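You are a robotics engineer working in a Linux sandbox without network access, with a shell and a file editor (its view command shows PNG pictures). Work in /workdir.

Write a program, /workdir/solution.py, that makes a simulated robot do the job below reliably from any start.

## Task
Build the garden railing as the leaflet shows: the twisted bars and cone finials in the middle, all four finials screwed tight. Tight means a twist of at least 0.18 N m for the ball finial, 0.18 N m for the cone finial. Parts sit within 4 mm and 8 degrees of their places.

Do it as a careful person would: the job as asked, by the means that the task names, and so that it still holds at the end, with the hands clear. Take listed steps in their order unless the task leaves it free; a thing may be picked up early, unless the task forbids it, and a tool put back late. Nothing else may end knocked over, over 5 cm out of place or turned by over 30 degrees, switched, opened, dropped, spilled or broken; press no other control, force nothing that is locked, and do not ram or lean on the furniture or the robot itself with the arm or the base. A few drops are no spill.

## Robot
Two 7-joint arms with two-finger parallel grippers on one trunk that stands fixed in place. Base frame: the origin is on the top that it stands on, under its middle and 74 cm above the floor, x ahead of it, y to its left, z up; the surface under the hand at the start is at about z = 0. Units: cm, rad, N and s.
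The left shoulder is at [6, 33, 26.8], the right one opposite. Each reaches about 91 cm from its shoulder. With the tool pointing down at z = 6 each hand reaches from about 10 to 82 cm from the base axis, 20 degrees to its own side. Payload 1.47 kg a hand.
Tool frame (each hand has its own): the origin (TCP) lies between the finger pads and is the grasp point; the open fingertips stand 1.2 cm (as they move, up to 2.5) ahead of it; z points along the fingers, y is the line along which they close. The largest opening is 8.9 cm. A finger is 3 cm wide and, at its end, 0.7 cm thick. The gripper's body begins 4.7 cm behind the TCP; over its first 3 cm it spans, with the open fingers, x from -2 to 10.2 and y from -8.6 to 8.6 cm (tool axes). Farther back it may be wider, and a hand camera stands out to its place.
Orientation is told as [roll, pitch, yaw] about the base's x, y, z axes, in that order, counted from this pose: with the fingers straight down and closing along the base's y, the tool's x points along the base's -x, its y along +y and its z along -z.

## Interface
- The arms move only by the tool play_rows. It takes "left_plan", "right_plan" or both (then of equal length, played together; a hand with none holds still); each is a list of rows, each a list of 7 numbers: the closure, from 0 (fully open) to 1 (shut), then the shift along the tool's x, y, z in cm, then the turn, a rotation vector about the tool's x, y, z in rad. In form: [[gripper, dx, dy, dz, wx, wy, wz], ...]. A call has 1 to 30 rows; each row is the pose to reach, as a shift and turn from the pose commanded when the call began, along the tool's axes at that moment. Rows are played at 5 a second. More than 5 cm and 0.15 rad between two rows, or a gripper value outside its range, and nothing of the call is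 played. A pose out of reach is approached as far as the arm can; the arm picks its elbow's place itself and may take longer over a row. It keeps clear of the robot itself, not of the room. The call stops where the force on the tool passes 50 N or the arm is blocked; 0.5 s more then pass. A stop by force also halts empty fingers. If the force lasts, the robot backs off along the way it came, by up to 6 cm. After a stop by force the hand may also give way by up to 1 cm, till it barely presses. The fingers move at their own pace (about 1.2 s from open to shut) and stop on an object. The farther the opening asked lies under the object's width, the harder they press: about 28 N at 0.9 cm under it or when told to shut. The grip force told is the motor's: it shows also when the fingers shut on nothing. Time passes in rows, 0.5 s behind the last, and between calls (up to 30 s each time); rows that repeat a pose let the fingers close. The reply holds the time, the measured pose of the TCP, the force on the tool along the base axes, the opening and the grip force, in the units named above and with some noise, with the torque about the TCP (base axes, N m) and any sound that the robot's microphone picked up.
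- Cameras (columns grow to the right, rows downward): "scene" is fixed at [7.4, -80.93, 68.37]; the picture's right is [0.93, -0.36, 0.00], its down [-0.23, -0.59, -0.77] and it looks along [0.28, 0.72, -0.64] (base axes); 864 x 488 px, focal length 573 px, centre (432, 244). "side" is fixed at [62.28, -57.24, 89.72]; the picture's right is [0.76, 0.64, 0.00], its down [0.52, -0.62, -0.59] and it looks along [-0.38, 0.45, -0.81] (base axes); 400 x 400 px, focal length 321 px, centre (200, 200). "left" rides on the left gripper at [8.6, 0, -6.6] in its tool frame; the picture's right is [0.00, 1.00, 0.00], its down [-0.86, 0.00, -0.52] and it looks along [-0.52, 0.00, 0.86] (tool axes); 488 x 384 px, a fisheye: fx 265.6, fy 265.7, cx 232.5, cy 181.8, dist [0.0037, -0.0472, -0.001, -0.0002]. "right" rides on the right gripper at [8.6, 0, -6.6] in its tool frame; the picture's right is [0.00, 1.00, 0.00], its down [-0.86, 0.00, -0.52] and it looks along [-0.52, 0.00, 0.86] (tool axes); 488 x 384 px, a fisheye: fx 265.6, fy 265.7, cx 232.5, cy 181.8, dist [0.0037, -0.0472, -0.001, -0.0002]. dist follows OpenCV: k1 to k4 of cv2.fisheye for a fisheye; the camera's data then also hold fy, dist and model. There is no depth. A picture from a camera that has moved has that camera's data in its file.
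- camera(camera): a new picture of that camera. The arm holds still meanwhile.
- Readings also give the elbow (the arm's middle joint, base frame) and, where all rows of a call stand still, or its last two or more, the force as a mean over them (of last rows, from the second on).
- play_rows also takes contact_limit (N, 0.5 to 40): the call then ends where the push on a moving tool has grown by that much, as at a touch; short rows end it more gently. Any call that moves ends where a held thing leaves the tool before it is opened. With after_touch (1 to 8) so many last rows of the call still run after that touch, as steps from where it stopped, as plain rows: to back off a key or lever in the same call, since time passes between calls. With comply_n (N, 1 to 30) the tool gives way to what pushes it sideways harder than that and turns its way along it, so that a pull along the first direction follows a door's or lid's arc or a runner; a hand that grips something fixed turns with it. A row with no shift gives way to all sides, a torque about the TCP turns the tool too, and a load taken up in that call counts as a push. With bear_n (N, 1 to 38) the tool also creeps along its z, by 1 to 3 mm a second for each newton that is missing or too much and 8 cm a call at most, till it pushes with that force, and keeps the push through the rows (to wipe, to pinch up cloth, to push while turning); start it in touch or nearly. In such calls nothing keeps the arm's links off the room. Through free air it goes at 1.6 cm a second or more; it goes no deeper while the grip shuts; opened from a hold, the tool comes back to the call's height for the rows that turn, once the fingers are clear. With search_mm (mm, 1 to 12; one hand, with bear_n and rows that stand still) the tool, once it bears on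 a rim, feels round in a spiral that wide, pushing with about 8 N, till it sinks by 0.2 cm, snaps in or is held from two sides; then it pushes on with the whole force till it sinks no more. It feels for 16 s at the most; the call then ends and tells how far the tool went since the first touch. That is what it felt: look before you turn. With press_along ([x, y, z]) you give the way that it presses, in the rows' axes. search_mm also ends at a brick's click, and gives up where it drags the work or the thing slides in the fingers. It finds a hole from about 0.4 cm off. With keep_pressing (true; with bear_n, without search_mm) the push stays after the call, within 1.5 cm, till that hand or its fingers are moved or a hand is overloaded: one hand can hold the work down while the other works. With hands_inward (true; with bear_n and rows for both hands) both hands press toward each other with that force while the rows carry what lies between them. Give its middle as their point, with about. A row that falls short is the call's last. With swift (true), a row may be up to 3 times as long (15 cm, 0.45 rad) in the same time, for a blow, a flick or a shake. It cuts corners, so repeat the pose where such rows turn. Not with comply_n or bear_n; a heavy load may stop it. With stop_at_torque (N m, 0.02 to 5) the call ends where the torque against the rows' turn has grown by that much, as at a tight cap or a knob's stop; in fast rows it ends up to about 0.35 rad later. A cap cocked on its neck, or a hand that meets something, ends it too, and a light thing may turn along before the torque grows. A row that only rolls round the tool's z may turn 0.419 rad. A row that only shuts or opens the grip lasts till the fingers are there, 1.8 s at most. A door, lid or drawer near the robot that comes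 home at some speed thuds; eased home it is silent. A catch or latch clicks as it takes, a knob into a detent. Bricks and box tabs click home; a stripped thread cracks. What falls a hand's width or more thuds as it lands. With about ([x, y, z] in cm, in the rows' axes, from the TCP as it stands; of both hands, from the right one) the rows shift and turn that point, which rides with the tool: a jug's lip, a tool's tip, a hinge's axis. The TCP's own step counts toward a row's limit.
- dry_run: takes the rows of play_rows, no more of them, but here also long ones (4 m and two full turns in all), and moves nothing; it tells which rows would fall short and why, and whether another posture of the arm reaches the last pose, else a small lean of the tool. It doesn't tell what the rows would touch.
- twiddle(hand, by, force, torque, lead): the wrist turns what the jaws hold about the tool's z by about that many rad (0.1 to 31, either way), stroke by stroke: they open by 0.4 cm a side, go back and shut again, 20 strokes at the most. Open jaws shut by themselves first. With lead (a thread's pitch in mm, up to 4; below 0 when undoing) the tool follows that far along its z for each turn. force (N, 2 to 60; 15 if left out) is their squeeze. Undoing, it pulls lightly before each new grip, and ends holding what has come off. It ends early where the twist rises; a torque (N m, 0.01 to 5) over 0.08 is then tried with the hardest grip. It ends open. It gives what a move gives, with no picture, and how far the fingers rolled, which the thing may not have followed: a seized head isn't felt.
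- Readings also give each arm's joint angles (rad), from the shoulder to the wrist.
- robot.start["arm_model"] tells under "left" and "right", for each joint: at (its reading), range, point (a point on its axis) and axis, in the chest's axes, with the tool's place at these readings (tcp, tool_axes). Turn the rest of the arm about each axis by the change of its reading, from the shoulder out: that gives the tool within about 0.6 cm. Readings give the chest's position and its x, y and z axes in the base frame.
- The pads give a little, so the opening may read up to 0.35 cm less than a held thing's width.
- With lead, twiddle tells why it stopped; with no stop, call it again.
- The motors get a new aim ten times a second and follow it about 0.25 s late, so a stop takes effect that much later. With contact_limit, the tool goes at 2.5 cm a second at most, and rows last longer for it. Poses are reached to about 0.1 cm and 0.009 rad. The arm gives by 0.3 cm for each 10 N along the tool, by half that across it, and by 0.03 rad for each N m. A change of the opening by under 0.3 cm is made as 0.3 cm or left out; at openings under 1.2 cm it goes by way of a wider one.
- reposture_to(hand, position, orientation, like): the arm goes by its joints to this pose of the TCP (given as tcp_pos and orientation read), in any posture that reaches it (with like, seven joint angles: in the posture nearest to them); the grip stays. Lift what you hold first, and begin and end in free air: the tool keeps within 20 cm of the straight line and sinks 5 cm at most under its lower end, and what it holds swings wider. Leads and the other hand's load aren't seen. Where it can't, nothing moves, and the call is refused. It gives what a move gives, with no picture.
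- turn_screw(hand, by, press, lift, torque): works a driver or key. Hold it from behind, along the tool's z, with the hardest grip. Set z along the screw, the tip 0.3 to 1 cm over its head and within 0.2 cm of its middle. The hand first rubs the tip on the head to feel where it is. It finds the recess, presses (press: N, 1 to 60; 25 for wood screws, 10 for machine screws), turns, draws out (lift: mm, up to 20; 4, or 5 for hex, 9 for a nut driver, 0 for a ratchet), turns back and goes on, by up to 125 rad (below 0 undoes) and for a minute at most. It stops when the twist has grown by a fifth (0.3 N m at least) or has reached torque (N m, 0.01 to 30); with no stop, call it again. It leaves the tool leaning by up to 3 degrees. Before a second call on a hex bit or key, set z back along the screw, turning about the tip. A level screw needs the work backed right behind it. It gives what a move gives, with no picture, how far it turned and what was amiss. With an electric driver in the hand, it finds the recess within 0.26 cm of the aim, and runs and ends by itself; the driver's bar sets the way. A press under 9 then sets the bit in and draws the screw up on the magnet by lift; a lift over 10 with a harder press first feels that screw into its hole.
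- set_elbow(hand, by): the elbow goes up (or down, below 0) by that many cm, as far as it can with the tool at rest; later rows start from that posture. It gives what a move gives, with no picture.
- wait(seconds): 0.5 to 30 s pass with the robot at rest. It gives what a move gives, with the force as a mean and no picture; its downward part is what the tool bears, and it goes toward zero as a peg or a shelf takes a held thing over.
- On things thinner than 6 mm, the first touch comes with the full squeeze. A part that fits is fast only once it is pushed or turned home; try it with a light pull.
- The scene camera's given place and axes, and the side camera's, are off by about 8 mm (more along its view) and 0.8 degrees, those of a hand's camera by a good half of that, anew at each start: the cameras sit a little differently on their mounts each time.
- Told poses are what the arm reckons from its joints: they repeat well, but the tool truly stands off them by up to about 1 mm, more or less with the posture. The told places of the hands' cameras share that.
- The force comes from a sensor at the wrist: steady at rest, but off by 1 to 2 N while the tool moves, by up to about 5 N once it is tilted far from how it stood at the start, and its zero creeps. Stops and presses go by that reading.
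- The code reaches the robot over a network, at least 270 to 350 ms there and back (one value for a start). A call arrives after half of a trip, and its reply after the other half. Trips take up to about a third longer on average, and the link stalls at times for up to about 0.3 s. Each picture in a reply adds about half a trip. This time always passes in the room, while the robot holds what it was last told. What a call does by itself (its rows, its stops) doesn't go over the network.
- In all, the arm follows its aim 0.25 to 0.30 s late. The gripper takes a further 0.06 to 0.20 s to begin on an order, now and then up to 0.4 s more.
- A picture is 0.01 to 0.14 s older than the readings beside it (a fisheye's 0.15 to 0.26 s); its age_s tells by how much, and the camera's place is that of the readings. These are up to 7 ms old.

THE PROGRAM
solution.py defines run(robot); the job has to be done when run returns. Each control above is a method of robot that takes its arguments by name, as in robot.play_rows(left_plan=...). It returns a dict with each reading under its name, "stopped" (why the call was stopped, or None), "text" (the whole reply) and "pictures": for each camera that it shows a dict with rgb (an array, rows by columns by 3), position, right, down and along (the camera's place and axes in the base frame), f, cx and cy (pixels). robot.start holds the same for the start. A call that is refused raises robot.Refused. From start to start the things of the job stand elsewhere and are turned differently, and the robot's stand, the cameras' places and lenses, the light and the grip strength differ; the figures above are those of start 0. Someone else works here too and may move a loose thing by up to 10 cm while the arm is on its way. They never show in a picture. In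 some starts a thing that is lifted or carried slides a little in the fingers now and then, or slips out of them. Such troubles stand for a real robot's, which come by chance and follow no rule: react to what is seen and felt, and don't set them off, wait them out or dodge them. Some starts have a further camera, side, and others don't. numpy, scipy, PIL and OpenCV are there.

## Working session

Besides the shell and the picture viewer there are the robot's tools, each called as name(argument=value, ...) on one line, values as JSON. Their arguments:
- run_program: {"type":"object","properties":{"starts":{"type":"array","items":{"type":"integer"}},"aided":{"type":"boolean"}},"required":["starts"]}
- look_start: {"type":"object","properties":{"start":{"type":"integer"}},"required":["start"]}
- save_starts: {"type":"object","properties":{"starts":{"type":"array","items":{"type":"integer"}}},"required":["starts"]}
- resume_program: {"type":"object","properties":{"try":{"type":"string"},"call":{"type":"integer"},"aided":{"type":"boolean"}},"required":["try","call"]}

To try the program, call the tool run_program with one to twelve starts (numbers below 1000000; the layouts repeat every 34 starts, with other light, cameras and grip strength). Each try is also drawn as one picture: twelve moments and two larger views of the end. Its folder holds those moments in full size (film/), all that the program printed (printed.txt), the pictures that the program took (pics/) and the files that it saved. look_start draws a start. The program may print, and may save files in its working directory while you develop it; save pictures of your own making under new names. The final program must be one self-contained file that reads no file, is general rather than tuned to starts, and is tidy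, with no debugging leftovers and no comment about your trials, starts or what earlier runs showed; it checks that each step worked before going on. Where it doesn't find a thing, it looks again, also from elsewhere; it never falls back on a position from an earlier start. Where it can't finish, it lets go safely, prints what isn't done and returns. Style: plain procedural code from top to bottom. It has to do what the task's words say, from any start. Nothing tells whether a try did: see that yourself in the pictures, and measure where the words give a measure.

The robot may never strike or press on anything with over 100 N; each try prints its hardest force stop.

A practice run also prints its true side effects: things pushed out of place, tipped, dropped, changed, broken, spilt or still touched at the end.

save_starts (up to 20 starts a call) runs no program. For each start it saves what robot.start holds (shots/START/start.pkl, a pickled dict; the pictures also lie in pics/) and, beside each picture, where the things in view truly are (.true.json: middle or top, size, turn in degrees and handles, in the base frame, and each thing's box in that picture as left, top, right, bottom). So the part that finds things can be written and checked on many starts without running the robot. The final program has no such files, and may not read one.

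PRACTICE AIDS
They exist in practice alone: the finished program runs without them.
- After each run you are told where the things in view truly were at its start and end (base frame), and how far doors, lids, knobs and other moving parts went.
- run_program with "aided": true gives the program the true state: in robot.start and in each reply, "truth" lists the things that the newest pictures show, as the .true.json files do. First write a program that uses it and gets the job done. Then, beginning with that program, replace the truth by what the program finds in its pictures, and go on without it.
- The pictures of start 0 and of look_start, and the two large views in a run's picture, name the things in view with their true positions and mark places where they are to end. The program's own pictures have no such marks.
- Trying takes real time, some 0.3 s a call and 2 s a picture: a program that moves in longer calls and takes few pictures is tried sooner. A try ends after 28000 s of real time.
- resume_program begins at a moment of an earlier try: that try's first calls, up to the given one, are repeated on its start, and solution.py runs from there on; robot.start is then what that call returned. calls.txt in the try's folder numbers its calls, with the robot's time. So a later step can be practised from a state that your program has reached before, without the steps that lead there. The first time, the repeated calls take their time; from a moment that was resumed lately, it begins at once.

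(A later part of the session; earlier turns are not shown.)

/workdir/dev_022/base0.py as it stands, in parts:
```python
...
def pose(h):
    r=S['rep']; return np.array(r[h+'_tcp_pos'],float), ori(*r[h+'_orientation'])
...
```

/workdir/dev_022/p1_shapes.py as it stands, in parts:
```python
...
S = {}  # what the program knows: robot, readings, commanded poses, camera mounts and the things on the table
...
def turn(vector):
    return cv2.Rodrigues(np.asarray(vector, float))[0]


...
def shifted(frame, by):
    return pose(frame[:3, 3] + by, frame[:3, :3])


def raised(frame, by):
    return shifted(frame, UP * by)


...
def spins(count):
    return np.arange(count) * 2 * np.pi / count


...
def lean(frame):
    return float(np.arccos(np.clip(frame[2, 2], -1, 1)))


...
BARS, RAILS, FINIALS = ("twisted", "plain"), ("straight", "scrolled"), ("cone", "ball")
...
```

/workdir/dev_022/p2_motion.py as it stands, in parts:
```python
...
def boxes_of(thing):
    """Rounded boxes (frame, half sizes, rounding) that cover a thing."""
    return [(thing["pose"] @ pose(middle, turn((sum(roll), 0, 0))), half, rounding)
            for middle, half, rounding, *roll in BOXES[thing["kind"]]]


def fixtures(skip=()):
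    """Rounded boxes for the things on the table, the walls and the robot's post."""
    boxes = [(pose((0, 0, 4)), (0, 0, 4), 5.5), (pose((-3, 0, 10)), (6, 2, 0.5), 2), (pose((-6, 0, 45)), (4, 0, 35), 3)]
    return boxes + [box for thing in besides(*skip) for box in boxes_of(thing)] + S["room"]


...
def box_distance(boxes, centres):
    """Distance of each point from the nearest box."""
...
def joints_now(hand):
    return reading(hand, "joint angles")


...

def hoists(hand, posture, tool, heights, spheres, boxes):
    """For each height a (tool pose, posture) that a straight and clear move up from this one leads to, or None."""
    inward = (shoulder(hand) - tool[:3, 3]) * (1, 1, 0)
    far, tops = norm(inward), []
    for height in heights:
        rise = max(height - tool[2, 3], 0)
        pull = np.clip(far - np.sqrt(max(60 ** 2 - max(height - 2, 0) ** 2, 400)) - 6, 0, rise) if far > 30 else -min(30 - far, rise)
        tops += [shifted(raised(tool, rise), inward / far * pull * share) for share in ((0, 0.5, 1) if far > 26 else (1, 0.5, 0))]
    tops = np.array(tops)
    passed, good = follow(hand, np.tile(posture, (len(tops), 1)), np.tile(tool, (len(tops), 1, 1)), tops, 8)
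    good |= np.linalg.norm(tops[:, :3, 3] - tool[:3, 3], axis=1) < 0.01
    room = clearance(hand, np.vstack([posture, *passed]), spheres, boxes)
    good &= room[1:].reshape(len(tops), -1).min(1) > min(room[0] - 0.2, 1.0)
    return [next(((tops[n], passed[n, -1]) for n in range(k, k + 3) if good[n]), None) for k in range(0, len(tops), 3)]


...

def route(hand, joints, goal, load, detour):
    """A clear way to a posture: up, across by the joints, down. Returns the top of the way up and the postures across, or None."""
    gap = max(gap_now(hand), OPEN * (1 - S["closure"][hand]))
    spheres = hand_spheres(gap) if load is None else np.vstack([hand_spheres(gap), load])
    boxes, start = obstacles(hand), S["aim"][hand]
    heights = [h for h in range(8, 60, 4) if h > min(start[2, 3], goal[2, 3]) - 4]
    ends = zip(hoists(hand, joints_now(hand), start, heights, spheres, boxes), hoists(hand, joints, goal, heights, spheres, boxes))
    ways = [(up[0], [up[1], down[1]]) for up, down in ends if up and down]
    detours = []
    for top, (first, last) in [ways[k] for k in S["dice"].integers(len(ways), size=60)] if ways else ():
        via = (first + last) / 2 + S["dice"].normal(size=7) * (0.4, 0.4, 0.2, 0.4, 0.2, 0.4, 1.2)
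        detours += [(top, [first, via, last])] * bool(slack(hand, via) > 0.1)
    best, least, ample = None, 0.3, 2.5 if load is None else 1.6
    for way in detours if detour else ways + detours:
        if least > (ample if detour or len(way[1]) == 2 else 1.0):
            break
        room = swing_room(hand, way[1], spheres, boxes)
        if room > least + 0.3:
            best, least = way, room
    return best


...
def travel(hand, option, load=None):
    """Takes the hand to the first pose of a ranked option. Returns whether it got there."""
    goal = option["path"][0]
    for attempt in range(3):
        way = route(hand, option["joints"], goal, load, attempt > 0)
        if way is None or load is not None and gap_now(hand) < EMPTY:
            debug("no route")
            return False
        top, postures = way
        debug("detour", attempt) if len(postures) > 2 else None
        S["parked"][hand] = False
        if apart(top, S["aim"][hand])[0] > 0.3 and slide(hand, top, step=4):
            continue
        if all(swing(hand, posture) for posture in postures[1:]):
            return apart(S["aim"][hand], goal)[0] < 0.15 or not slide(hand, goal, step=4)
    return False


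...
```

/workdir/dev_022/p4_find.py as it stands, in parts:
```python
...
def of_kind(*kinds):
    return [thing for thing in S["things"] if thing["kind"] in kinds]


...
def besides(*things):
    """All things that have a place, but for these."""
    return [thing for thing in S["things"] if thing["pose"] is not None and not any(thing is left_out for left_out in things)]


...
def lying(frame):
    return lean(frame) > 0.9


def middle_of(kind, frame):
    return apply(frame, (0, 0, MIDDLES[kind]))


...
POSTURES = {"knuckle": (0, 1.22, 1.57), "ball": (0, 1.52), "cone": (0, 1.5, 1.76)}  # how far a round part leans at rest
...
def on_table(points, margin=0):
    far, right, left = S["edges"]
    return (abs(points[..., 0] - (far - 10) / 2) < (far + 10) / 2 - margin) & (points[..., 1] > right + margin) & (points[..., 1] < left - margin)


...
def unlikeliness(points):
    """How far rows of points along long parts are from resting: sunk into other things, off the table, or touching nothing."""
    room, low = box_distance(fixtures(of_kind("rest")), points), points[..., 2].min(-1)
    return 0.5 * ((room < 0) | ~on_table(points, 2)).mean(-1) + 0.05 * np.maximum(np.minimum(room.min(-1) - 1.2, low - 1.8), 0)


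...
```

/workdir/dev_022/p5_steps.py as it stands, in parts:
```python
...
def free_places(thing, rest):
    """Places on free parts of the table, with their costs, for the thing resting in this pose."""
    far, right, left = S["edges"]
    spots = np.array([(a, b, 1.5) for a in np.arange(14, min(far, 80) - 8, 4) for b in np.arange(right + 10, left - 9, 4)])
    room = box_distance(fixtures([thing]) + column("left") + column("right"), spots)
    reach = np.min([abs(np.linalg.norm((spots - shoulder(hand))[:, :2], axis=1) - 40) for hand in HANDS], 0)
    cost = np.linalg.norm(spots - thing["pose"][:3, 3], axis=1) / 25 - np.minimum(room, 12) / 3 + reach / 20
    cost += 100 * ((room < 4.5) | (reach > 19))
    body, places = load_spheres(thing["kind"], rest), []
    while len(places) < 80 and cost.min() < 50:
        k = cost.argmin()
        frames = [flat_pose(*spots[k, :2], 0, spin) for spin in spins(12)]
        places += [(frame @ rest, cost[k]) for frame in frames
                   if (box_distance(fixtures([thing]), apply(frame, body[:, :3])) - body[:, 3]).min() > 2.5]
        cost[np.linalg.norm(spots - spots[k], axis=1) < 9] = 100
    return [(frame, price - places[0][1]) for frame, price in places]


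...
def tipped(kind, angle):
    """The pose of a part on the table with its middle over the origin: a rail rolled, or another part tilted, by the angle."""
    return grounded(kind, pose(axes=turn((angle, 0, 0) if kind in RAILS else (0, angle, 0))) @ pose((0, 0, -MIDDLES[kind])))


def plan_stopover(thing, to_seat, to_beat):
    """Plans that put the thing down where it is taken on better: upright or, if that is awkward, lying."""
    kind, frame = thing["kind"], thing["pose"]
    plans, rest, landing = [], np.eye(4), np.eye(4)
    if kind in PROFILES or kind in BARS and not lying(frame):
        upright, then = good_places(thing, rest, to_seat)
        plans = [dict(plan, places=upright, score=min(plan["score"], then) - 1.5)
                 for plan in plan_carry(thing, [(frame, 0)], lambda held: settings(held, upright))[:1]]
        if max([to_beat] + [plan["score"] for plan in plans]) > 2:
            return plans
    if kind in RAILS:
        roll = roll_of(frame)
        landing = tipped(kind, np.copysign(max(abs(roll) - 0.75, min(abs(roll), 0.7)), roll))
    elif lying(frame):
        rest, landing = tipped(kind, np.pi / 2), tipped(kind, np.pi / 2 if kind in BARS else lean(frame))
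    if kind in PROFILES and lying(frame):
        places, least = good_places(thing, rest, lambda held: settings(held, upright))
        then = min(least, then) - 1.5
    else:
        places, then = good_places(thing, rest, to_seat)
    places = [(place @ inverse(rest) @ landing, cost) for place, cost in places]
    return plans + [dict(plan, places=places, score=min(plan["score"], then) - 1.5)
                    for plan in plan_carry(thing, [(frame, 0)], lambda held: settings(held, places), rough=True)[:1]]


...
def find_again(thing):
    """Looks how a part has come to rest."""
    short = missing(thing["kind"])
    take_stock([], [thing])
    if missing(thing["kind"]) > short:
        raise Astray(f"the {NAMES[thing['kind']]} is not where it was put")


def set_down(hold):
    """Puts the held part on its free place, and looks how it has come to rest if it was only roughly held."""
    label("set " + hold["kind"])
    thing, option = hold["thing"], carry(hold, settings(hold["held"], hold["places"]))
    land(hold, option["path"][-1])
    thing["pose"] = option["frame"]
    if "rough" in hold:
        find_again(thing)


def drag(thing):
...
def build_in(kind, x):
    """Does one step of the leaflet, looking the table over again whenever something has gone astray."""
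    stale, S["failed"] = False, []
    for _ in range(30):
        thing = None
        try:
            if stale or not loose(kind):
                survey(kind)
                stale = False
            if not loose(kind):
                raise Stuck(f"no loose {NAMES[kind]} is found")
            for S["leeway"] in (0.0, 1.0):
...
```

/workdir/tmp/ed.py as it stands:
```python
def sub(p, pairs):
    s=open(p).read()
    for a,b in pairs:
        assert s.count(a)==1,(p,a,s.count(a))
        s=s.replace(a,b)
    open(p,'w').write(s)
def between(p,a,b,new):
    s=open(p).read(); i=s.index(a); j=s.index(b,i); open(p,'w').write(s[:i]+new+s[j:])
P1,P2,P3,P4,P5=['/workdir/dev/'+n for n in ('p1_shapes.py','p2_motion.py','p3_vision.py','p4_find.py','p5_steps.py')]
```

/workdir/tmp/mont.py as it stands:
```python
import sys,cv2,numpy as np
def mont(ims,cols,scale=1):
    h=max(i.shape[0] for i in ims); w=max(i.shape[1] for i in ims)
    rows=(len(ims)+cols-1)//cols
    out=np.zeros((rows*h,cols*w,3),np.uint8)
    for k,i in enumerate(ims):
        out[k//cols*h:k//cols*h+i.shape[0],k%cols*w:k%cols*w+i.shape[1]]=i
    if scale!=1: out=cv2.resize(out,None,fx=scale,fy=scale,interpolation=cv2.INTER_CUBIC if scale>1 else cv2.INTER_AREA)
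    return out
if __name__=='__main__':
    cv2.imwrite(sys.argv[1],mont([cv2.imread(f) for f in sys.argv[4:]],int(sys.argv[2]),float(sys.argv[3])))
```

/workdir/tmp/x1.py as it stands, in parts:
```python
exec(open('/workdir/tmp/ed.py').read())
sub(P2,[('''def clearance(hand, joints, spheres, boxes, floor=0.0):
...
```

```bash
cd /workdir && sed -n 400,760p dev/p4_find.py
```

```text
    ends = seeds[S["dice"].integers(len(seeds), size=(400000, 2))]
    ends = ends[abs(np.linalg.norm(ends[:, 0] - ends[:, 1], axis=1) - 0.6 * length) < 0.4 * length][:8000]
    best = None
    for blur in (2, 2, 1, 1, 0.5, 0.5, 0.3, 0.2) if len(ends) else ():
        middles, ways = ends.mean(1), ends[:, 1] - ends[:, 0]
        ways /= np.linalg.norm(ways, axis=1)[:, None]
        points = middles[:, None] + ways[:, None] * np.linspace(-length / 2, length / 2, 16)[:, None]
        across = np.cross(ways, (0.01, 0, 1))
        across *= flank / np.linalg.norm(across, axis=1)[:, None]
        on, *beside = [probe(volume, points + side * across[:, None]) for side in (0, 1, -1)]
        scores = on - np.maximum(*beside) - np.maximum(0.4 - points[..., 2].min(1), 0) - 0.15 * abs(ways[:, 2]) - unlikeliness(points)
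        order = np.argsort(-scores)[:40]
        best = (middles[order[0]], ways[order[0]]) if scores[order[0]] > 0.18 else None
        ends = np.repeat(points[order][:, [0, -1]], 50, 0)
        ends[1:] += S["dice"].normal(size=ends[1:].shape) * blur * S["dice"].random((len(ends) - 1, 1, 1))
    debug("line", round(scores.max(), 2) if len(ends) else None, best)
    return best


def identify_again(kinds, thing, views, known):
    """How each of these like parts might lie or stand where one of them was found before."""
    kind, frame = thing["kind"], thing["pose"]
    views = views_for(kind, middle_of(kind, frame), views, known)
    if kind in PROFILES:
        return identify_round(kinds, np.r_[middle_of(kind, frame)[:2], lowest(kind, frame) + 1.3], views)
    found = [judged(each, frame, views, (8, 5, 3, 2, 2), anyhow) for each in kinds for anyhow in (False, True)]
    return identify_long(kinds, line_of(*best_of(found)[1:]), views, found)


def candidates(kinds, views, earlier):
    """Yields fits for one place after another: where parts were found earlier, then where the charts suggest one."""
    tint, finds = TINT_OF[kinds[0]], []
    for k, thing in enumerate(earlier):
        fits = identify_again(kinds, thing, views, besides() + sure(finds) + earlier[k + 1:])
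        finds.append(as_find(fits))
        yield finds[-1]
    like = [thing for thing in besides() + sure(finds) if TINT_OF.get(thing["kind"], "iron") == tint]
    views_left = [without(view, drawn(like)) for view in views]
    for spot in blobs(charter(views_left), tint) if tint != "iron" else ():
        if all(norm(spot - middle_of(find["kind"], find["pose"])) > 2.5 for find in finds):
            finds.append(as_find(identify_round(kinds, spot, views_for(kinds[0], spot, views, besides() + sure(finds)))))
            yield finds[-1]
    while tint == "iron" and (line := clearest_line(views_left, *((26, 2.8) if kinds[0] in RAILS else (13, 2)))):
        finds.append(as_find(identify_long(kinds, line, views_for(kinds[0], line[0], views, besides() + sure(finds)))))
        views_left = [without(view, drawn(finds[-1:])) for view in views_left]
        yield finds[-1]


def doubted(kind, frame):
    """How often a part at this place has not shown as expected from close by."""
    return sum(norm(middle_of(kind, frame) - spot) < 1.0 for spot in S["doubts"])


def as_find(fits):
    score, kind, frame = best_of(fits)
    if kind not in PROFILES:
        middle, along = line_of(kind, frame)
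        points = middle + along * np.linspace(*((-13, 13) if kind in RAILS else (-6.5, 12)), 16)[:, None]
        score -= unlikeliness(points) + 0.25 * probe(S["clutter"], points[:12])
    return {"score": score - 0.08 * doubted(kind, frame), "kind": kind, "pose": frame, "fits": fits}


def sure(finds, least=0.5):
    return [find for find in finds if find["score"] > least]


def find_parts(kinds, views, earlier):
    """Adds what the views show of the missing parts of these like kinds, and returns these things."""
    slots, finds = [kind for kind in kinds for _ in range(missing(kind))], []
    earlier = [thing for thing in earlier if thing["kind"] in kinds]
    for find in candidates([kind for kind in kinds if missing(kind)], views, earlier) if slots else ():
        finds.append(find)
        if len(sure(finds, 0.7)) == len(slots) or len(finds) == len(slots) + 4:
            break
    finds = sorted(sure(finds), key=lambda find: -find["score"])[:len(slots)]
    allotments = [[best_of(find["fits"], kind) for find, kind in zip(finds, order)] for order in permutations(slots, len(finds))]
    things = []
    for score, kind, frame in max(allotments, key=lambda entries: sum(entry[0] for entry in entries)):
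        debug("found", kind, round(score, 2), middle_of(kind, frame), round(lean(frame), 2))
        if kind in ("knuckle", "straight") and frame[2, 2] < 0:
            frame = frame @ pose((0, 0, 2 * MIDDLES[kind]), DOWNWARD)
        things.append({"kind": kind, "pose": frame})
    S["things"] += things
    return things


def find_block(views):
    """Finds the block where it was, or else anywhere."""
    block = S["block"]
    views = [without(view, drawn([S["foot"], *built()])) for view in views]
    frame, quality = refit("block", block["pose"], nearest_views(views, block["pose"][:3, 3], 5))
    if quality < 0.55 or not of_kind("block"):
        frame, score = match(charter(views), TEMPLATES["block"])
        frame, quality = refit("block", facing_as(frame, block["pose"]), nearest_views(views, frame[:3, 3], 5))
        quality *= score > 0.6
    debug("block", round(quality, 2))
    if quality > 0.35:
        block["pose"] = frame
        S["things"] = [*besides(block), block]


def facing_as(frame, before):
    """The pose of a long thing whose ends are alike, with its x pointing the way it did before."""
    return frame @ flat_pose(0, 0, 0, np.pi * (frame[:3, 0] @ before[:3, 0] < 0))


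def fit_in_block(kind, x, views):
    near = nearest_views(views, S["block"]["pose"][:3, 3], 4)
    return refit(kind, S["block"]["pose"] @ pose((x, 0, BLOCK_FLOOR)), near, (8, 6, 4, 3, 2, 2))


def find_standing_bars(views):
    views = [without(view, drawn(built())) for view in views]
    for x, kind in zip(BLOCK_X, S["block"]["bars"]) if of_kind("block") else ():
        frame, quality = fit_in_block(kind, x, views)
        shows = quality > 0.45 + 0.08 * doubted(kind, frame) and overlap(nearest_views(views, frame[:3, 3], 4), kind, frame) > 0.13
        debug("bar", kind, x, round(quality, 2), round(overlap(nearest_views(views, frame[:3, 3], 4), kind, frame), 2))
        if shows and missing(kind) and all(apart(frame, bar["pose"])[0] > 2 for bar in loose(*BARS)):
            S["things"].append({"kind": kind, "pose": frame, "stowed": True})


def calibrate(views, fingers=False):
    """Fits the foot, how differently the two arms reckon its place, and the mounts of both hand cameras to the views.

    Once the mounts are roughly known, the hands' own fingers in the pictures settle them for things close by.
    """
    clear, start = [without(view, drawn(besides(S["foot"]))) for view in views], foot()
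    whole = [dict(view, free=np.ones_like(view["free"])) for view in views if fingers and view["gap"] > OPEN - 0.1]

    def arrange(x):
        mounts = {hand: S["mount"][hand] + change for hand, change in zip(HANDS, x[6:].reshape(2, 6))}
        frames = {hand: shifted(nudged(start, (x[0], x[1], 0, 0, 0, x[2])), side * x[3:6]) for hand, side in zip(HANDS, (1, -1))}
        scene = [(view, SHAPES["foot"], frames[view["hand"]]) for view in clear]
        scene += [(view, SHAPES["open fingers"], view["tool"]) for view in whole]
        return [(dict(view, eye=nudged(view["told"], mounts[view["hand"]])), model, frame) for view, model, frame in scene]

    x, quality = fit(arrange, [1, 1, 0.1] + [0.02] * 3 + ([0.4] * 3 + [0.01] * 3) * 2, (10, 7, 5, 3, 2, 2))
    debug("calibrate", len(views), x, round(quality, 2))
    if quality < (0.45 if fingers else 0.6):
        raise Astray("the foot rail is not in the same place in all pictures")
    move_foot(nudged(start, (x[0], x[1], 0, 0, 0, x[2])))
    for hand, change in zip(HANDS, x[6:].reshape(2, 6)):
        S["mount"][hand] = S["mount"][hand] + change
    for view in views:
        remount(view)


def fit_railing(views, start, reaches=(8, 5, 3, 2, 2)):
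    """Fits the foot with all that is built on it, and keeps the result if it is good. Returns whether it is."""
    views = [without(view, drawn(besides(S["foot"], *built()))) for view in views]
    frame, quality = fit_pose(views, railing_shape(), start, (0.5, 0.5, 0, 0, 0, 0.03), reaches)
    debug("railing", (inverse(foot()) @ frame)[:2, 3], round(quality, 2))
    if quality > 0.4:
        move_foot(frame)
    return quality > 0.4


def find_railing(views):
    """Finds the railing near its last place, or else anywhere in the views. Returns whether it is found."""
    if not fit_railing(views, foot()):
        frame, _ = match(charter([unblocked(view) for view in views]), TEMPLATES["foot"])
        return fit_railing(views, facing_as(frame, foot()))
    return True


# ---------------------------------------------------------------- looking round

OVERVIEW = [(26, 6, 0.0), (50, 18, 0.6), (34, 22, 1.57), (46, 10, 3.14)]  # x, y and yaw of the left hand
UNSEEN = (pose((70, 0, 0)), (49, 200, 27), 0)  # where things may stand as long as none is known


def fence(far, right, left):
    """Walls ahead of the robot and at its sides."""
    return [(pose((far + 50, 0, 50)), (50, 300, 100), 0), (pose((0, max(left, 47) + 50, 50)), (300, 50, 100), 0),
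            (pose((0, min(right, -47) - 50, 50)), (300, 50, 100), 0)]


def view_from(hand, tools):
    """A list with the picture from the best of these (tool pose, cost) pairs, or an empty one."""
    employ(hand)
    ranked = choose(hand, [{"path": [tool], "cost": cost} for tool, cost in tools], gap_now(hand), stances=STANCES[:3])
    return [look(hand)] if go(ranked, least=0.8, tries=4) else []


def view_at(point, distances, yaws, pitches):
    """A list with one picture of the point, by either hand; earlier distances, yaws and pitches are preferred."""
    tools = [(facing(point, distance, yaw, pitch), 0.5 * (a + c) + 0.25 * b)
             for a, distance in enumerate(distances) for b, yaw in enumerate(yaws) for c, pitch in enumerate(pitches)]
    for hand in (S["busy"], other(S["busy"])):
        ranked = choose(hand, [{"path": [tool], "cost": cost} for tool, cost in tools], OPEN, alone=True, stances=STANCES[:1])
        views = any(option["room"] > 1 for option in ranked) and view_from(hand, tools)
        if views:
            return views
    return []


def overview():
    """Pictures of the whole table, taken from above all that may stand on it."""
    views, room = [], S["room"]
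    S["room"] = [UNSEEN, *room]
    label("over")
    for hand in (S["busy"], other(S["busy"])):
        side = 1 if hand == "left" else -1
        for x, y, yaw in OVERVIEW:
            views += view_from(hand, [(tool_pose((x, side * y, 42), side * (yaw + more), 0.1), abs(more)) for more in (0, 0.3, -0.3)])
    S["room"] = room
    if len(views) < 3:
        raise Stuck("the hands cannot get to where the table is seen")
    return views


def foot_views():
    """Close pictures of the foot from many sides, by both hands."""
    views, middle = [], foot()[:3, 3] + 2 * UP
    label("cal")
    for hand in (S["busy"], other(S["busy"])):
        side, bearing = (1 if hand == "left" else -1), heading(middle - shoulder(hand))
        for yaw, pitch, roll, right in ((0.9, 0.5, 0, 0.35), (0.9, -0.1, 0, -0.3), (2.3, 0.3, 0.35, 0), (3.7, 0.55, 0, -0.3),
                                        (3.7, 0, 0, 0.3), (5.2, 0.3, -0.35, 0)):
            views += view_from(hand, [(facing(middle, distance, bearing + side * (yaw + more), pitch, roll, right), abs(more) + distance / 10)
                                      for more in (0, 0.3, -0.3) for distance in (26, 30, 35, 41)])
    return views


def find_block_and_bars(views):
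    views = [unblocked(view) for view in views]
    find_block(views)
    find_standing_bars(views)


def find_missing(views, earlier=()):
    """Finds the missing parts that the views show, first where they were found earlier, and returns them."""
    views = [over_table(unblocked(view)) for view in views]
    return [thing for kinds in (RAILS, BARS, ("knuckle",), FINIALS) for thing in find_parts(kinds, views, earlier)]


def study(thing, views):
    """Close pictures of a thing from two opposite sides, as far as the views do not hold them."""
    kind, middle, more = thing["kind"], middle_of(thing["kind"], thing["pose"]), []
    across = heading(thing["pose"][:3, 0 if kind in RAILS else 2] + 0.01 * (middle - shoulder(S["busy"]))) + np.pi / 2
    boxes = fixtures([thing])

    def open_to(eye):
        return box_distance(boxes, np.linspace(middle, eye, 40)[4:]).min() > 0.6

    eyes = [view["eye"][:3, 3] for view in views if norm(view["eye"][:3, 3] - middle) < 36
            and sample(view["free"], project(view, middle[None, None]))]
    label("study " + kind)
    for side in (across, across + np.pi):
        if not any(open_to(eye) and (middle - eye)[:2] @ (np.cos(side), np.sin(side)) > 5 for eye in eyes):
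            yaws = sorted(side + np.array([0, 0.5, -0.5, 1, -1]), key=lambda yaw: not open_to((facing(middle, 24, yaw) @ LENS)[:3, 3]))
            more += view_at(middle, (23, 28, 34), yaws, (0, 0.3))
    return more


def take_stock(views, finds=()):
    """Makes sure of these finds from close by, and does so with the missing parts. Returns the views, with the new ones."""
    finds = finds or find_missing(views)
    for _ in range(3):
        count, places = len(views), [middle_of(thing["kind"], thing["pose"]) for thing in finds]
        for thing in finds:
            views = views + study(thing, views)
        if len(views) == count:
            break
        forget(*finds)
        finds = [thing for thing in find_missing(views, finds)
                 if all(norm(middle_of(thing["kind"], thing["pose"]) - place) > 3 for place in places)]
    return views


def tell_bars_apart(views):
    """Looks at the block from both sides to learn which two of its holes hold the twisted bars."""
    label("block")
    frame = S["block"]["pose"]
    for side in (1, -1):
        yaws = heading(side * frame[:3, 1]) + np.array([0, 0.4, -0.4, 0.8, -0.8])
        views = views + view_at(frame[:3, 3] + 9 * UP, (27, 32, 38), yaws, (-0.2, 0.1))
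    twist = [fit_in_block("twisted", x, views)[1] - fit_in_block("plain", x, views)[1] for x in BLOCK_X]
    debug("twist", np.array(twist))
    S["block"]["bars"] = ["twisted" if amount >= sorted(twist)[2] else "plain" for amount in twist]
    return views


def complete_stock(views, needed, finds=()):
    """Takes stock; as long as a needed kind is short, looks more closely at one part of the table after another."""
    views = take_stock(views, finds)
    far, right, left = S["edges"]
    spots = [np.array([x, y, 0]) for x in np.arange(6, far, 22) for y in np.linspace(right + 10, left - 10, 5)]
    while spots and any(map(missing, needed)):
        seen = charter([unblocked(view) for view in views])("seen", 1.3)
        spots.sort(key=lambda spot: np.median(seen[np.linalg.norm(CELLS - spot[:2], axis=2) < 12]))
        label("more")
        debug("short of", [kind for kind in COUNTS if missing(kind)])
        for spot in spots[:5]:
            views = views + view_at(spot, (38, 46, 54), spins(8), (0.3, -0.1))
        del spots[:5]
        views = take_stock(views)
    debug("stock", " ".join(f"{thing['kind'][:3]}{thing['pose'][:3, 3].round(1)}{'L' * lying(thing['pose'])}" for thing in besides(*built())))


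def first_survey():
    """Finds the room, the foot and the loose things, and how the hand cameras sit on their mounts."""
    links = np.vstack([link_spheres(*chain(hand, joints_now(hand)[None])[:2])[0][0] for hand in HANDS])
    S.update(things=[], edges=(100, -90, 75), block={"kind": "block", "pose": np.eye(4), "bars": BARS * 2},
             clutter=np.zeros((*CELLS.shape[:2], len(LEVELS)), np.float32))
    S["room"] = [UNSEEN, *fence(max(68, links[:, 0].max() + 16), links[:, 1].min() - 14, links[:, 1].max() + 14)]
    for hand in ("right", "left", "right"):
        park(hand)
    S["room"] = fence(68, 0, 0)
    views = high = overview()
    frame, score = match(charter([unblocked(view) for view in views]), TEMPLATES["leaflet"], 2 * np.pi, 120)
    if score > 0.6:
        S["things"].append({"kind": "leaflet", "pose": frame})
    chart = charter([unblocked(view) for view in views])
    S["edges"] = table_edges(chart)
    S["foot"] = {"kind": "foot", "pose": match(chart, TEMPLATES["foot"])[0]}
    S["things"].append(S["foot"])
    calibrate(views)
    for leaflet in of_kind("leaflet"):
        leaflet["pose"] = refit("leaflet", leaflet["pose"], views)[0]
    find_block_and_bars(views)
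    if not of_kind("block"):
        raise Astray("the bars are not found")
    finds = find_missing(views)
    S["room"] = fence(*S["edges"])
    views = views + foot_views()
    calibrate(views)
    calibrate(views, fingers=True)
    find_block([unblocked(view) for view in views])
    views = tell_bars_apart(views)
    forget(*loose(*BARS))
    find_standing_bars(views)
    complete_stock(views, COUNTS, [thing for thing in finds if thing["kind"] not in BARS])
    S["things"] += [{"kind": "rest", "pose": flat_pose(*rail["pose"][:2, 3], 0, heading(rail["pose"][:3, 0]))}
                    for rail in of_kind("straight") if rail["pose"][2, 3] > REST_TOP / 2]
    S["clutter"] = np.maximum(iron_volume([without(over_table(unblocked(view)), drawn(besides())) for view in high]) - 0.3, 0)


def in_place(thing, views):
    """Whether the views leave no doubt that a part is where it was."""
    kind, frame = thing["kind"], thing["pose"]
    share = overlap(views_for(kind, middle_of(kind, frame), [unblocked(view) for view in views], besides(thing)), kind, frame)
    debug("in place", kind, round(share, 2))
    return share > 0.35


def survey(kind):
    """Looks the table over again after something has moved."""
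    views = overview()
    if not find_railing(views):
        raise Astray("the railing is not found")
    forget(*[thing for thing in loose(*COUNTS) if not in_place(thing, views)])
    find_block_and_bars(views)
    complete_stock(views, [kind])
```

```bash
cd /workdir && cat tmp/y3.py tmp/y4.py tmp/env.py; cat dev/hooks.py
```

```text
exec(open('/workdir/tmp/env.py').read())
import time
d=load('022_start322'); S['failed']=[]; S['parked']=dict.fromkeys(HANDS,True)
print([(t['kind'],t['pose'][:3,3].round(1)) for t in besides(*built())])
for thing in loose('cone'):
    kind,frame=thing['kind'],thing['pose']
    to_seat=lambda held: seatings(kind,held,-4.)
    upright,then=good_places(thing,np.eye(4),to_seat)
    print('upright',len(upright),then,sorted({(*f[:2,3].round(),round(c,1)) for f,c in upright}))
    P=plan_carry(thing,[(frame,0)],lambda held: settings(held,upright))
    print([(p['hand'],round(p['score'],1),round(p['cost'],1),round(p['takes'][0]['room'],2),round(p['takes'][0]['score'],1)) for p in P])
    rest=tipped(kind,np.pi/2)
    places,least=good_places(thing,rest,lambda held: settings(held,upright))
    print(least,[(*f[:2,3].round(1),round(heading(f[:3,2]),2),round(c,1)) for f,c in places][:20])
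    print(frame.round(2))
exec(open('/workdir/tmp/env.py').read())
import time
d=load('022_start324'); S['failed']=[]
L=[l for l in d['log'] if 'clock' in l and l['call']!='dry_run']
for clock,ballpos in ((1621.5,(13,18.8)),(1741.5,(11.9,10.8))):
    S['reply']=[l for l in L if l['clock']<=clock][-1]; hand='right'
    S['aim']={h:tool_now(h) for h in HANDS}; S['parked']={'left':True,'right':False}; S['closure']={'left':0,'right':1}
    S['things']=[t for t in S['things'] if t['kind']!='ball']
    print(S['reply']['clock'],S['aim'][hand][:3,3],joints_now(hand).round(2),joints_now('left').round(2))
    spheres=np.vstack([hand_spheres(2.7),load_spheres('ball',pose((0,0,1),turn((0,1.57,0))))]); boxes=obstacles(hand)
    print('room now',clearance(hand,joints_now(hand)[None],spheres,boxes))
    heights=list(range(8,60,4))
    up=hoists(hand,joints_now(hand),S['aim'][hand],heights,spheres,boxes)
    print([(h,None if u is None else u[0][:3,3].round().tolist()) for h,u in zip(heights,up)])
    c,r=arm_spheres(hand,joints_now(hand)[None],spheres)
    for k,b in enumerate(boxes):
        dd=box_distance([b],c)[0]-r
        if dd.min()<3: print(k,b[0][:3,3].round(),b[1],b[2],dd.min().round(1),dd.argmin()-len(spheres),c[0,dd.argmin()].round())
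    for yaw in spins(6):
        goal=tool_pose((38,-12,6.8),yaw)
        R=choose(hand,[{'path':[goal],'cost':0}],3.7)
        if R:
            o=R[0]; dn=hoists(hand,o['joints'],goal,heights,spheres,boxes)
            print(round(yaw,1),round(o['room'],1),o['joints'].round(1),[round(float(swing_room(hand,[u[1],v[1]],spheres,boxes)),1) if u and v else None for u,v in zip(up,dn)])
import sys,pickle
sys.path.insert(0,'/workdir/tmp')
src=''.join(open(f'/workdir/dev/{n}').read() for n in open('/workdir/dev/parts.txt').read().split())
exec(src)
from mont import mont
def load(run):
    d=pickle.load(open(f'/workdir/runs/{run}/data.pkl' if not run.endswith('pkl') else run,'rb')); S.clear(); S.update(d['S'],leeway=0.0)
    import glob
    files=[f for f in sorted(glob.glob(f'/workdir/runs/{run}/pics/*.png'),key=lambda f:int(f.split('/')[-1].split('_')[0])) if not f.split('/')[-1].startswith('000')]
    for p,f in zip(d['pics'],files): p['file']=f
    return d
def rgb_of(p): return p['rgb'] if 'rgb' in p else cv2.imread(p['file'])[:,:,::-1].copy()
def view_of(p):
    v=dict(p,rgb=rgb_of(p)); v['dist']=[float(k) for k in v['dist']]; v['image']=cv2.GaussianBlur(np.float32(v['rgb']),(0,0),.6); v['free']=np.ones(v['image'].shape[:2],np.uint8)
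    if v['hand']: remount(v)
    return v
def overlay(v,items,box=None,sc=3,g=.7):
    x0,y0,x1,y1=box or (0,0,v['rgb'].shape[1],v['rgb'].shape[0])
    im=np.uint8(255*(v['rgb'][y0:y1,x0:x1,::-1]/255.)**g); im=cv2.resize(im,None,fx=sc,fy=sc,interpolation=cv2.INTER_CUBIC)
    for it in items:
        if isinstance(it,np.ndarray): px=project(v,it)
        else:
            m=outline(v,apply(it[1],it[0]['points']),it[0])
            if not m: continue
            px=m[3]
        for p in px:
            q=((p-(x0,y0)+.5)*sc-.5)
            if abs(q).max()<1e4: cv2.circle(im,(int(q[0]*16),int(q[1]*16)),16,(0,255,0),-1,cv2.LINE_AA,4)
    return im
def save(ims,cols): cv2.imwrite('/workdir/tmp/a.png',mont(ims,cols,1))
def truths(d):
    allt={}
    for T in [d['start'].get('truth',[])]+[p['truth'] or [] for p in d['pics']]:
        for t in T: allt[t['name'],tuple(np.round(np.array(t['centre'])/2)) if t['name'] not in ('foot rail','railing leaflet','bar block','rail rest') else 0]=t
    out=[]
    for t in allt.values():
        if not any(u['name']==t['name'] and norm(np.array(u['centre'])-t['centre'])<1 for u in out): out.append(t)
    return out
SURVEY=[136,137,138,139,140,141,142,144,145,153,157,158]
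KIND={'foot rail':'foot','plain bar':'plain','twisted bar':'twisted','copper knuckle':'knuckle','straight rail':'straight','scrolled rail':'scrolled','ball finial':'ball','cone finial':'cone','bar block':'block','rail rest':'rest','railing leaflet':'leaflet'}
HALF={'foot':2.3,'plain':9.5,'twisted':9.5,'knuckle':1.5,'straight':.4,'scrolled':1.6,'ball':1.95,'cone':2.75,'block':2,'rest':.6,'leaflet':13.3}
LOG=[]
def debug(*a): LOG.append(a)
def compare(things,T):
    out=[]
    for t in things:
        grp=[g for g in (RAILS,BARS,('knuckle',),FINIALS) if t['kind'] in g]
        if not grp: continue
        C=[u for u in T if KIND[u['name']] in grp[0]]
        if not C: out.append(t['kind'][:3]+'?'); continue
        mid=apply(t['pose'],(0,0,HALF[t['kind']])); u=min(C,key=lambda u:norm(mid-u['centre']))
        e=mid-u['centre']; tl=np.degrees(lean(t['pose'])); dt=abs(tl-u['tilt'])
        if t['kind'] in('knuckle','straight'): dt=min(dt,abs(180-tl-u['tilt']))
        bad=norm(e)>.6 or dt>15 or KIND[u['name']]!=t['kind']
        out.append((bad,f"{'BAD ' if bad else ''}{t['kind'][:3]}{'/'+u['name'][:3] if KIND[u['name']]!=t['kind'] else ''} e{norm(e[:2]):.1f},{e[2]:.1f} t{tl:.0f}/{u['tilt']}"))
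    return out


# DEV-BEGIN
import pickle, time
DEV = {"log": [], "pics": [], "t0": time.time(), "label": ""}
np.set_printoptions(precision=3, suppress=True, linewidth=200)
def debug(*a):
    with open("log.txt", "a") as f: print(f"[{S['reply']['clock']:.0f} p{len(DEV['pics'])}]", *a, file=f)
class Spy:
    def __init__(s, r): s.r = r; s.Refused = r.Refused; s.start = r.start
    def __getattr__(s, n):
        def f(**k):
            try: rep = getattr(s.r, n)(**k)
            except s.Refused as e:
                DEV["log"].append({"call": n, "args": k, "refused": str(e)}); raise
            DEV["log"].append({a: b for a, b in rep.items() if a != "pictures"} | {"call": n, "args": k})
            if "truth" in rep: DEV["truth"] = rep["truth"]
            if n == "camera" and len(DEV["pics"]) % 20 == 19: dev_save(False)
            return rep
        return f
_look = look
def look(hand):
    v = _look(hand)
    DEV["pics"].append({k: x for k, x in v.items() if k not in ("image", "free", "rgb", "tints")} | {"joints": {h: joints_now(h) for h in HANDS}, "mount": S["mount"][hand].copy(), "label": DEV["label"], "call": len(DEV["log"]), "truth": DEV.get("truth")})
    return v
def debug_move(hand, r, short):
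    if short or (r["stopped"] and "force on the tool changed" not in r["stopped"]) or "sound" in r["text"] or "heard" in r["text"]: say("MOVE", hand)
def say(tag,h):
    r=S['reply']; debug(tag,r[h+'_tcp_pos'],r[h+'_orientation'],'F',r[h+'_contact_force'],'gap',r[h+'_finger_gap'],*[l[:150] for l in r['text'].split('\n') if not l.startswith(('clock','left_','right_','chest')) and 'force on the tool changed' not in l and 'allow a turn' not in l])
def tr(name, near):
    T=[t for t in DEV.get('truth') or [] if name in t['name']]
    if T:
        t=min(T,key=lambda t:norm(np.array(t['centre'])-near)); debug('   TRUE',t['name'],t['centre'],t['foot_top_z'],t['yaw'],t['tilt'])
def dev_count():
    DEV["n"] = DEV.get("n", 0) + 1
    if DEV["n"] > 14: raise Stuck("dev limit")
def label(t): DEV["label"] = t
def dev_save(end=True):
    pickle.dump({"log": DEV["log"], "pics": DEV["pics"], "start": {k: v for k, v in S["robot"].start.items() if k != "pictures"}, "S": {k: v for k, v in S.items() if k not in ("robot", "views")}}, open("data.pkl", "wb"))
    if end: print("real time", round(time.time() - DEV["t0"]), "cpu", round(time.process_time()), "MB", __import__("resource").getrusage(0).ru_maxrss // 1024)
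# DEV-END
```

```bash
cd /workdir && cat > tmp/e1.py <<'EOF'
exec(open('/workdir/tmp/ed.py').read())
sub(P2,[
('''def hoists(hand, posture, tool, heights, spheres, boxes):
    """For each height a (tool pose, posture) that a straight and clear move up from this one leads to, or None."""
''','''def hoists(hand, posture, tool, heights, spheres, boxes, stray=0):
    """For each height a (tool pose, posture) that a straight and clear move up from this one leads to, or None.

    To get out of a cramped place, the move may stray so far to any side, and then pass things more closely.
    """
'''),
('''        tops += [shifted(raised(tool, rise), inward / far * pull * share) for share in ((0, 0.5, 1) if far > 26 else (1, 0.5, 0))]
    tops = np.array(tops)
''','''        shifts = [inward / far * pull * share for share in ((0, 0.5, 1) if far > 26 else (1, 0.5, 0))]
        shifts += [min(stray, rise) * turn((0, 0, angle))[:, 0] for angle in spins(8) if stray]
        tops += [shifted(raised(tool, rise), shift) for shift in shifts]
    tops = np.array(tops)
'''),
('''> min(room[0] - 0.2, 1.0)
    return [next(((tops[n], passed[n, -1]) for n in range(k, k + 3) if good[n]), None) for k in range(0, len(tops), 3)]
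''','''> min(room[0] - 0.2, 0.3 if stray else 1.0)
    return [next(((tops[k], passed[k, -1]) for k in row if good[k]), None) for row in np.arange(len(tops)).reshape(len(heights), -1)]
'''),
('''def route(hand, joints, goal, load, detour):''','''def route(hand, joints, goal, load, detour, stray):'''),
('''    ends = zip(hoists(hand, joints_now(hand), start, heights, spheres, boxes), hoists(hand, joints, goal, heights, spheres, boxes))
    ways = [(up[0], [up[1], down[1]]) for up, down in ends if up and down]
''','''    ups = hoists(hand, joints_now(hand), start, heights, spheres, boxes, stray)
    downs = hoists(hand, joints, goal, heights, spheres, boxes)
    ways = [(up[0], [up[1], down[1]]) for up, down in zip(ups, downs) if up and down]
'''),
('''        way = route(hand, option["joints"], goal, load, attempt > 0)
''','''        way = next(filter(None, (route(hand, option["joints"], goal, load, attempt > 0, stray) for stray in (0, 6, 12))), None)
'''),
])
sub(P5,[
('''    cost += 100 * ((room < 4.5) | (reach > 19))
''','''    cost += 100 * ((room < 4.5) | (reach > 19) | (box_distance(S["tried"], spots) < 0))
'''),
('''    elif lying(frame):
        rest, landing = tipped(kind, np.pi / 2), tipped(kind, np.pi / 2 if kind in BARS else lean(frame))
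''','''    elif kind in BARS and lying(frame):
        rest = landing = tipped(kind, np.pi / 2)
    elif lying(frame):
        rest, landing = tipped(kind, min(POSTURES[kind], key=lambda tilt: abs(tilt - lean(frame)))), tipped(kind, lean(frame))
'''),
('''    return plans + [dict(plan, places=places, score=min(plan["score"], then) - 1.5)
''','''    return plans + [dict(plan, places=places, score=min(plan["score"], then) - 1.5 - len(S["tried"]))
'''),
('''    if "rough" in hold:
        find_again(thing)
''','''    if "rough" in hold:
        S["tried"].append((pose(middle_of(hold["kind"], thing["pose"])), (0, 0, 0), 5))
        find_again(thing)
'''),
('''    stale, S["failed"] = False, []
''','''    stale, S["failed"], S["tried"] = False, [], []
'''),
])
sub(P4,[
('''    room, low = box_distance(fixtures(of_kind("rest")), points), points[..., 2].min(-1)
    return 0.5 * ((room < 0) | ~on_table(points, 2)).mean(-1) + 0.05 * np.maximum(np.minimum(room.min(-1) - 1.2, low - 1.8), 0)
''','''    room, low = box_distance(solids(of_kind("rest")), points), points[..., 2].min(-1)
    return 0.5 * ((room < 0) | ~on_table(points, 2)).mean(-1) + 0.12 * np.maximum(np.minimum(room.min(-1) - 1.2, low - 1.8), 0)
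''')])
sub(P2,[
('''def fixtures(skip=()):
    """Rounded boxes for the things on the table, the walls and the robot's post."""
    boxes = [(pose((0, 0, 4)), (0, 0, 4), 5.5), (pose((-3, 0, 10)), (6, 2, 0.5), 2), (pose((-6, 0, 45)), (4, 0, 35), 3)]
    return boxes + [box for thing in besides(*skip) for box in boxes_of(thing)] + S["room"]
''','''def solids(skip=()):
    """Rounded boxes for the robot's post and the things on the table."""
    boxes = [(pose((0, 0, 4)), (0, 0, 4), 5.5), (pose((-3, 0, 10)), (6, 2, 0.5), 2), (pose((-6, 0, 45)), (4, 0, 35), 3)]
    return boxes + [box for thing in besides(*skip) for box in boxes_of(thing)]


def fixtures(skip=()):
    return solids(skip) + S["room"]
''')])
EOF
python3 tmp/e1.py && sed -i "s/S.update(d\['S'\],leeway=0.0)/S.update({'tried':[]}|d['S'],leeway=0.0)/" tmp/env.py && cat tmp/mock.py | head -60; cat tmp/r1.py; cat tmp/rails.py
```

```text
exec(open('/workdir/tmp/env.py').read())
class Mock:
    class Refused(Exception): pass
    def __init__(s,d):
        s.q={h:PARKED.astype(float).copy() for h in HANDS}; s.gap={h:OPEN for h in HANDS}; s.t=0; s.width=0; s.floor=lambda h,tool:False; s.d=d; s.calls=[]
        s.cmd={h:chain(h,s.q[h][None])[2][0] for h in HANDS}; s.torque=False
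    def reply(s,stopped=None,**k):
        s.t+=1; r={'clock':s.t,'stopped':stopped,'text':'every row is in reach','pictures':{}}
        for h in HANDS:
            T=chain(h,s.q[h][None])[2][0]
            r.update({h+'_tcp_pos':T[:3,3].round(2).tolist(),h+'_orientation':Rotation.from_matrix(T[:3,:3]@DOWNWARD).as_euler('xyz').round(3).tolist(),h+'_joint angles':s.q[h].tolist(),
              h+'_finger_gap':s.gap[h],h+'_contact_force':[0,0,0],h+'_wrist_torque':[0,0,.3*bool(stopped and 'torque' in stopped)]})
        return r|k
    def play_rows(s,**k):
        h='left' if 'left_plan' in k else 'right'; rows=k[h+'_plan']; assert 1<=len(rows)<=30; base=s.cmd[h]; last=np.eye(4); s.calls.append('rows')
        import json; json.dumps(k)
        for r in rows:
            step=pose(r[1:4],turn(r[4:7])); dd,aa=apart(last,step); assert dd<5 and aa<.15,(dd,aa); last=step; assert 0<=r[0]<=1
            s.gap[h]=max(OPEN*(1-r[0]),s.width)
            if 'contact_limit' in k and s.floor(h,base@step) and (base@step)[2,3]<s.cmd[h][2,3]-.01: return s.reply('the force on the tool changed')
            q,ok=solve(h,s.q[h][None],(base@step)[None],8); s.q[h]=q[0]; s.cmd[h]=base@step
        return s.reply('torque grew' if 'stop_at_torque' in k and s.torque else None)
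    def reposture_to(s,hand,position,orientation,like):
        s.q[hand]=np.array(like); s.cmd[hand]=chain(hand,s.q[hand][None])[2][0]; s.calls.append('swing'); return s.reply()
    def dry_run(s,**k): return s.reply()
    def wait(s,seconds): return s.reply()
    def twiddle(s,**k): s.calls.append('twiddle'); s.torque=True; return s.reply('twist' if s.calls.count('twiddle')%3==0 else None)
    def camera(s,camera):
        p=s.d['pics'][0]; eye=chain(camera,s.q[camera][None])[2][0]@LENS
        return s.reply(pictures={camera:dict({k:p[k] for k in('f','fy','cx','cy','dist')},rgb=rgb_of(p),position=eye[:3,3],right=eye[:3,0],down=eye[:3,1],along=eye[:3,2])})
def mock(run):
    d=load(run); R=Mock(d); S.update(robot=R,reply=R.reply(),failed=[],hold=None,doubts=[],parked=dict.fromkeys(HANDS,True),closure=dict.fromkeys(HANDS,0.)); S['aim']={h:tool_now(h) for h in HANDS}; S['things']=besides(); LOG.clear(); return R
exec(open('/workdir/tmp/rails.py').read())
def est(kind,base,views,unmask,depth,pitch=0.05):
    model=SHAPES[kind]; V=[]
    for v in views:
        w=without(v,drawn(besides()))
        if unmask:
            own=cv2.erode(silhouette(v,apply(v['tool']@base,model['points']),model),np.ones((9,9),np.uint8))
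            w=dict(w,free=w['free']|(own&v['free']))
        V.append(w)
    about=base@pose((0,0,.4)); back=pose((0,0,-.4))
    x,q=fit(lambda x:[(v,model,v['tool']@nudged(about,x)@back) for v in V],(0.3,0.3,depth,0.01,pitch,0.01),swell=model['swell'])
    return nudged(about,x)@back,q
R={}
for run,k,kind,H,views in cases(sys.argv[1]):
    out=[]
    for unmask in (0,1):
        for depth,dz in ((1e-4,0),(1e-4,-.12),(0.1,-.12),(0.3,0.3)):
            e,q=est(kind,H@pose((0.1,0,dz)),views,unmask,depth); err=(inverse(H)@e)[:3,3]
            R.setdefault((unmask,depth,dz),[]).append((*err,q)); out.append('%5.2f/%5.2f q%.1f'%(err[0],err[2],q))
    print(run[1:3],run[9:],k,kind[:3],' '.join(out[:4]),'|',' '.join(out[4:]),flush=True)
for key,v in R.items():
    v=np.array(v); print(key,'mean',v.mean(0).round(3),'rms',np.sqrt((v[:,:3]**2).mean(0)).round(3),'max',abs(v[:,:3]).max(0).round(2))
exec(open('/workdir/tmp/env.py').read())
import glob,os
def cases(pattern):
    for r in sorted(sum([glob.glob(p) for p in pattern.split(',')],[])):
        run=os.path.basename(r)
        try: d=load(run)
        except Exception: continue
        P=d['pics']; final=list(S['things']); f0=foot().copy(); done=set()
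        for k in range(len(P)-1):
            kind=P[k]['label'][4:]
            if P[k]['label'] in('put straight','put scrolled') and P[k+1]['label']==P[k]['label'] and P[k]['gap']>2 and P[k+1]['gap']>2 and k not in done and sum(P[j]['label']==P[k]['label'] for j in done)<4:
                if norm(P[k]['tool'][:3,3]-P[k+1]['tool'][:3,3])<5 or abs(P[k]['tool'][2,3]-P[k+1]['tool'][2,3])>.5: continue
                done|={k,k+1}; H=[]
                for p in P[k:k+2]:
                    t=[t for t in p['truth'] or [] if t['name']==kind+' rail']
                    if not t or t[0]['tilt']>1: break
                    t=t[0]; fr=flat_pose(*t['centre'][:2],t['centre'][2]-HALF[kind],heading(-p['tool'][:2,0])); H.append(inverse(p['tool'])@fr)
                tf=[t for t in P[k]['truth'] or [] if t['name']=='foot rail']
                if len(H)<2 or not tf: continue
                n=[a for a,_ in STEPS].index(kind)
                S['foot']['pose']=facing_as(flat_pose(*tf[0]['centre'][:2],0,np.radians(tf[0]['yaw'])),f0)
                S['things']=[S['foot']]+[{'kind':a,'pose':foot()@flat_pose(x,0,SEAT_Z[a],0)} for a,x in STEPS[:n]]+[t for t in final if t['kind'] in('block','leaflet','rest')]
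                yield run,k,kind,between(*H,.5),[view_of(p) for p in P[k:k+2]]
```

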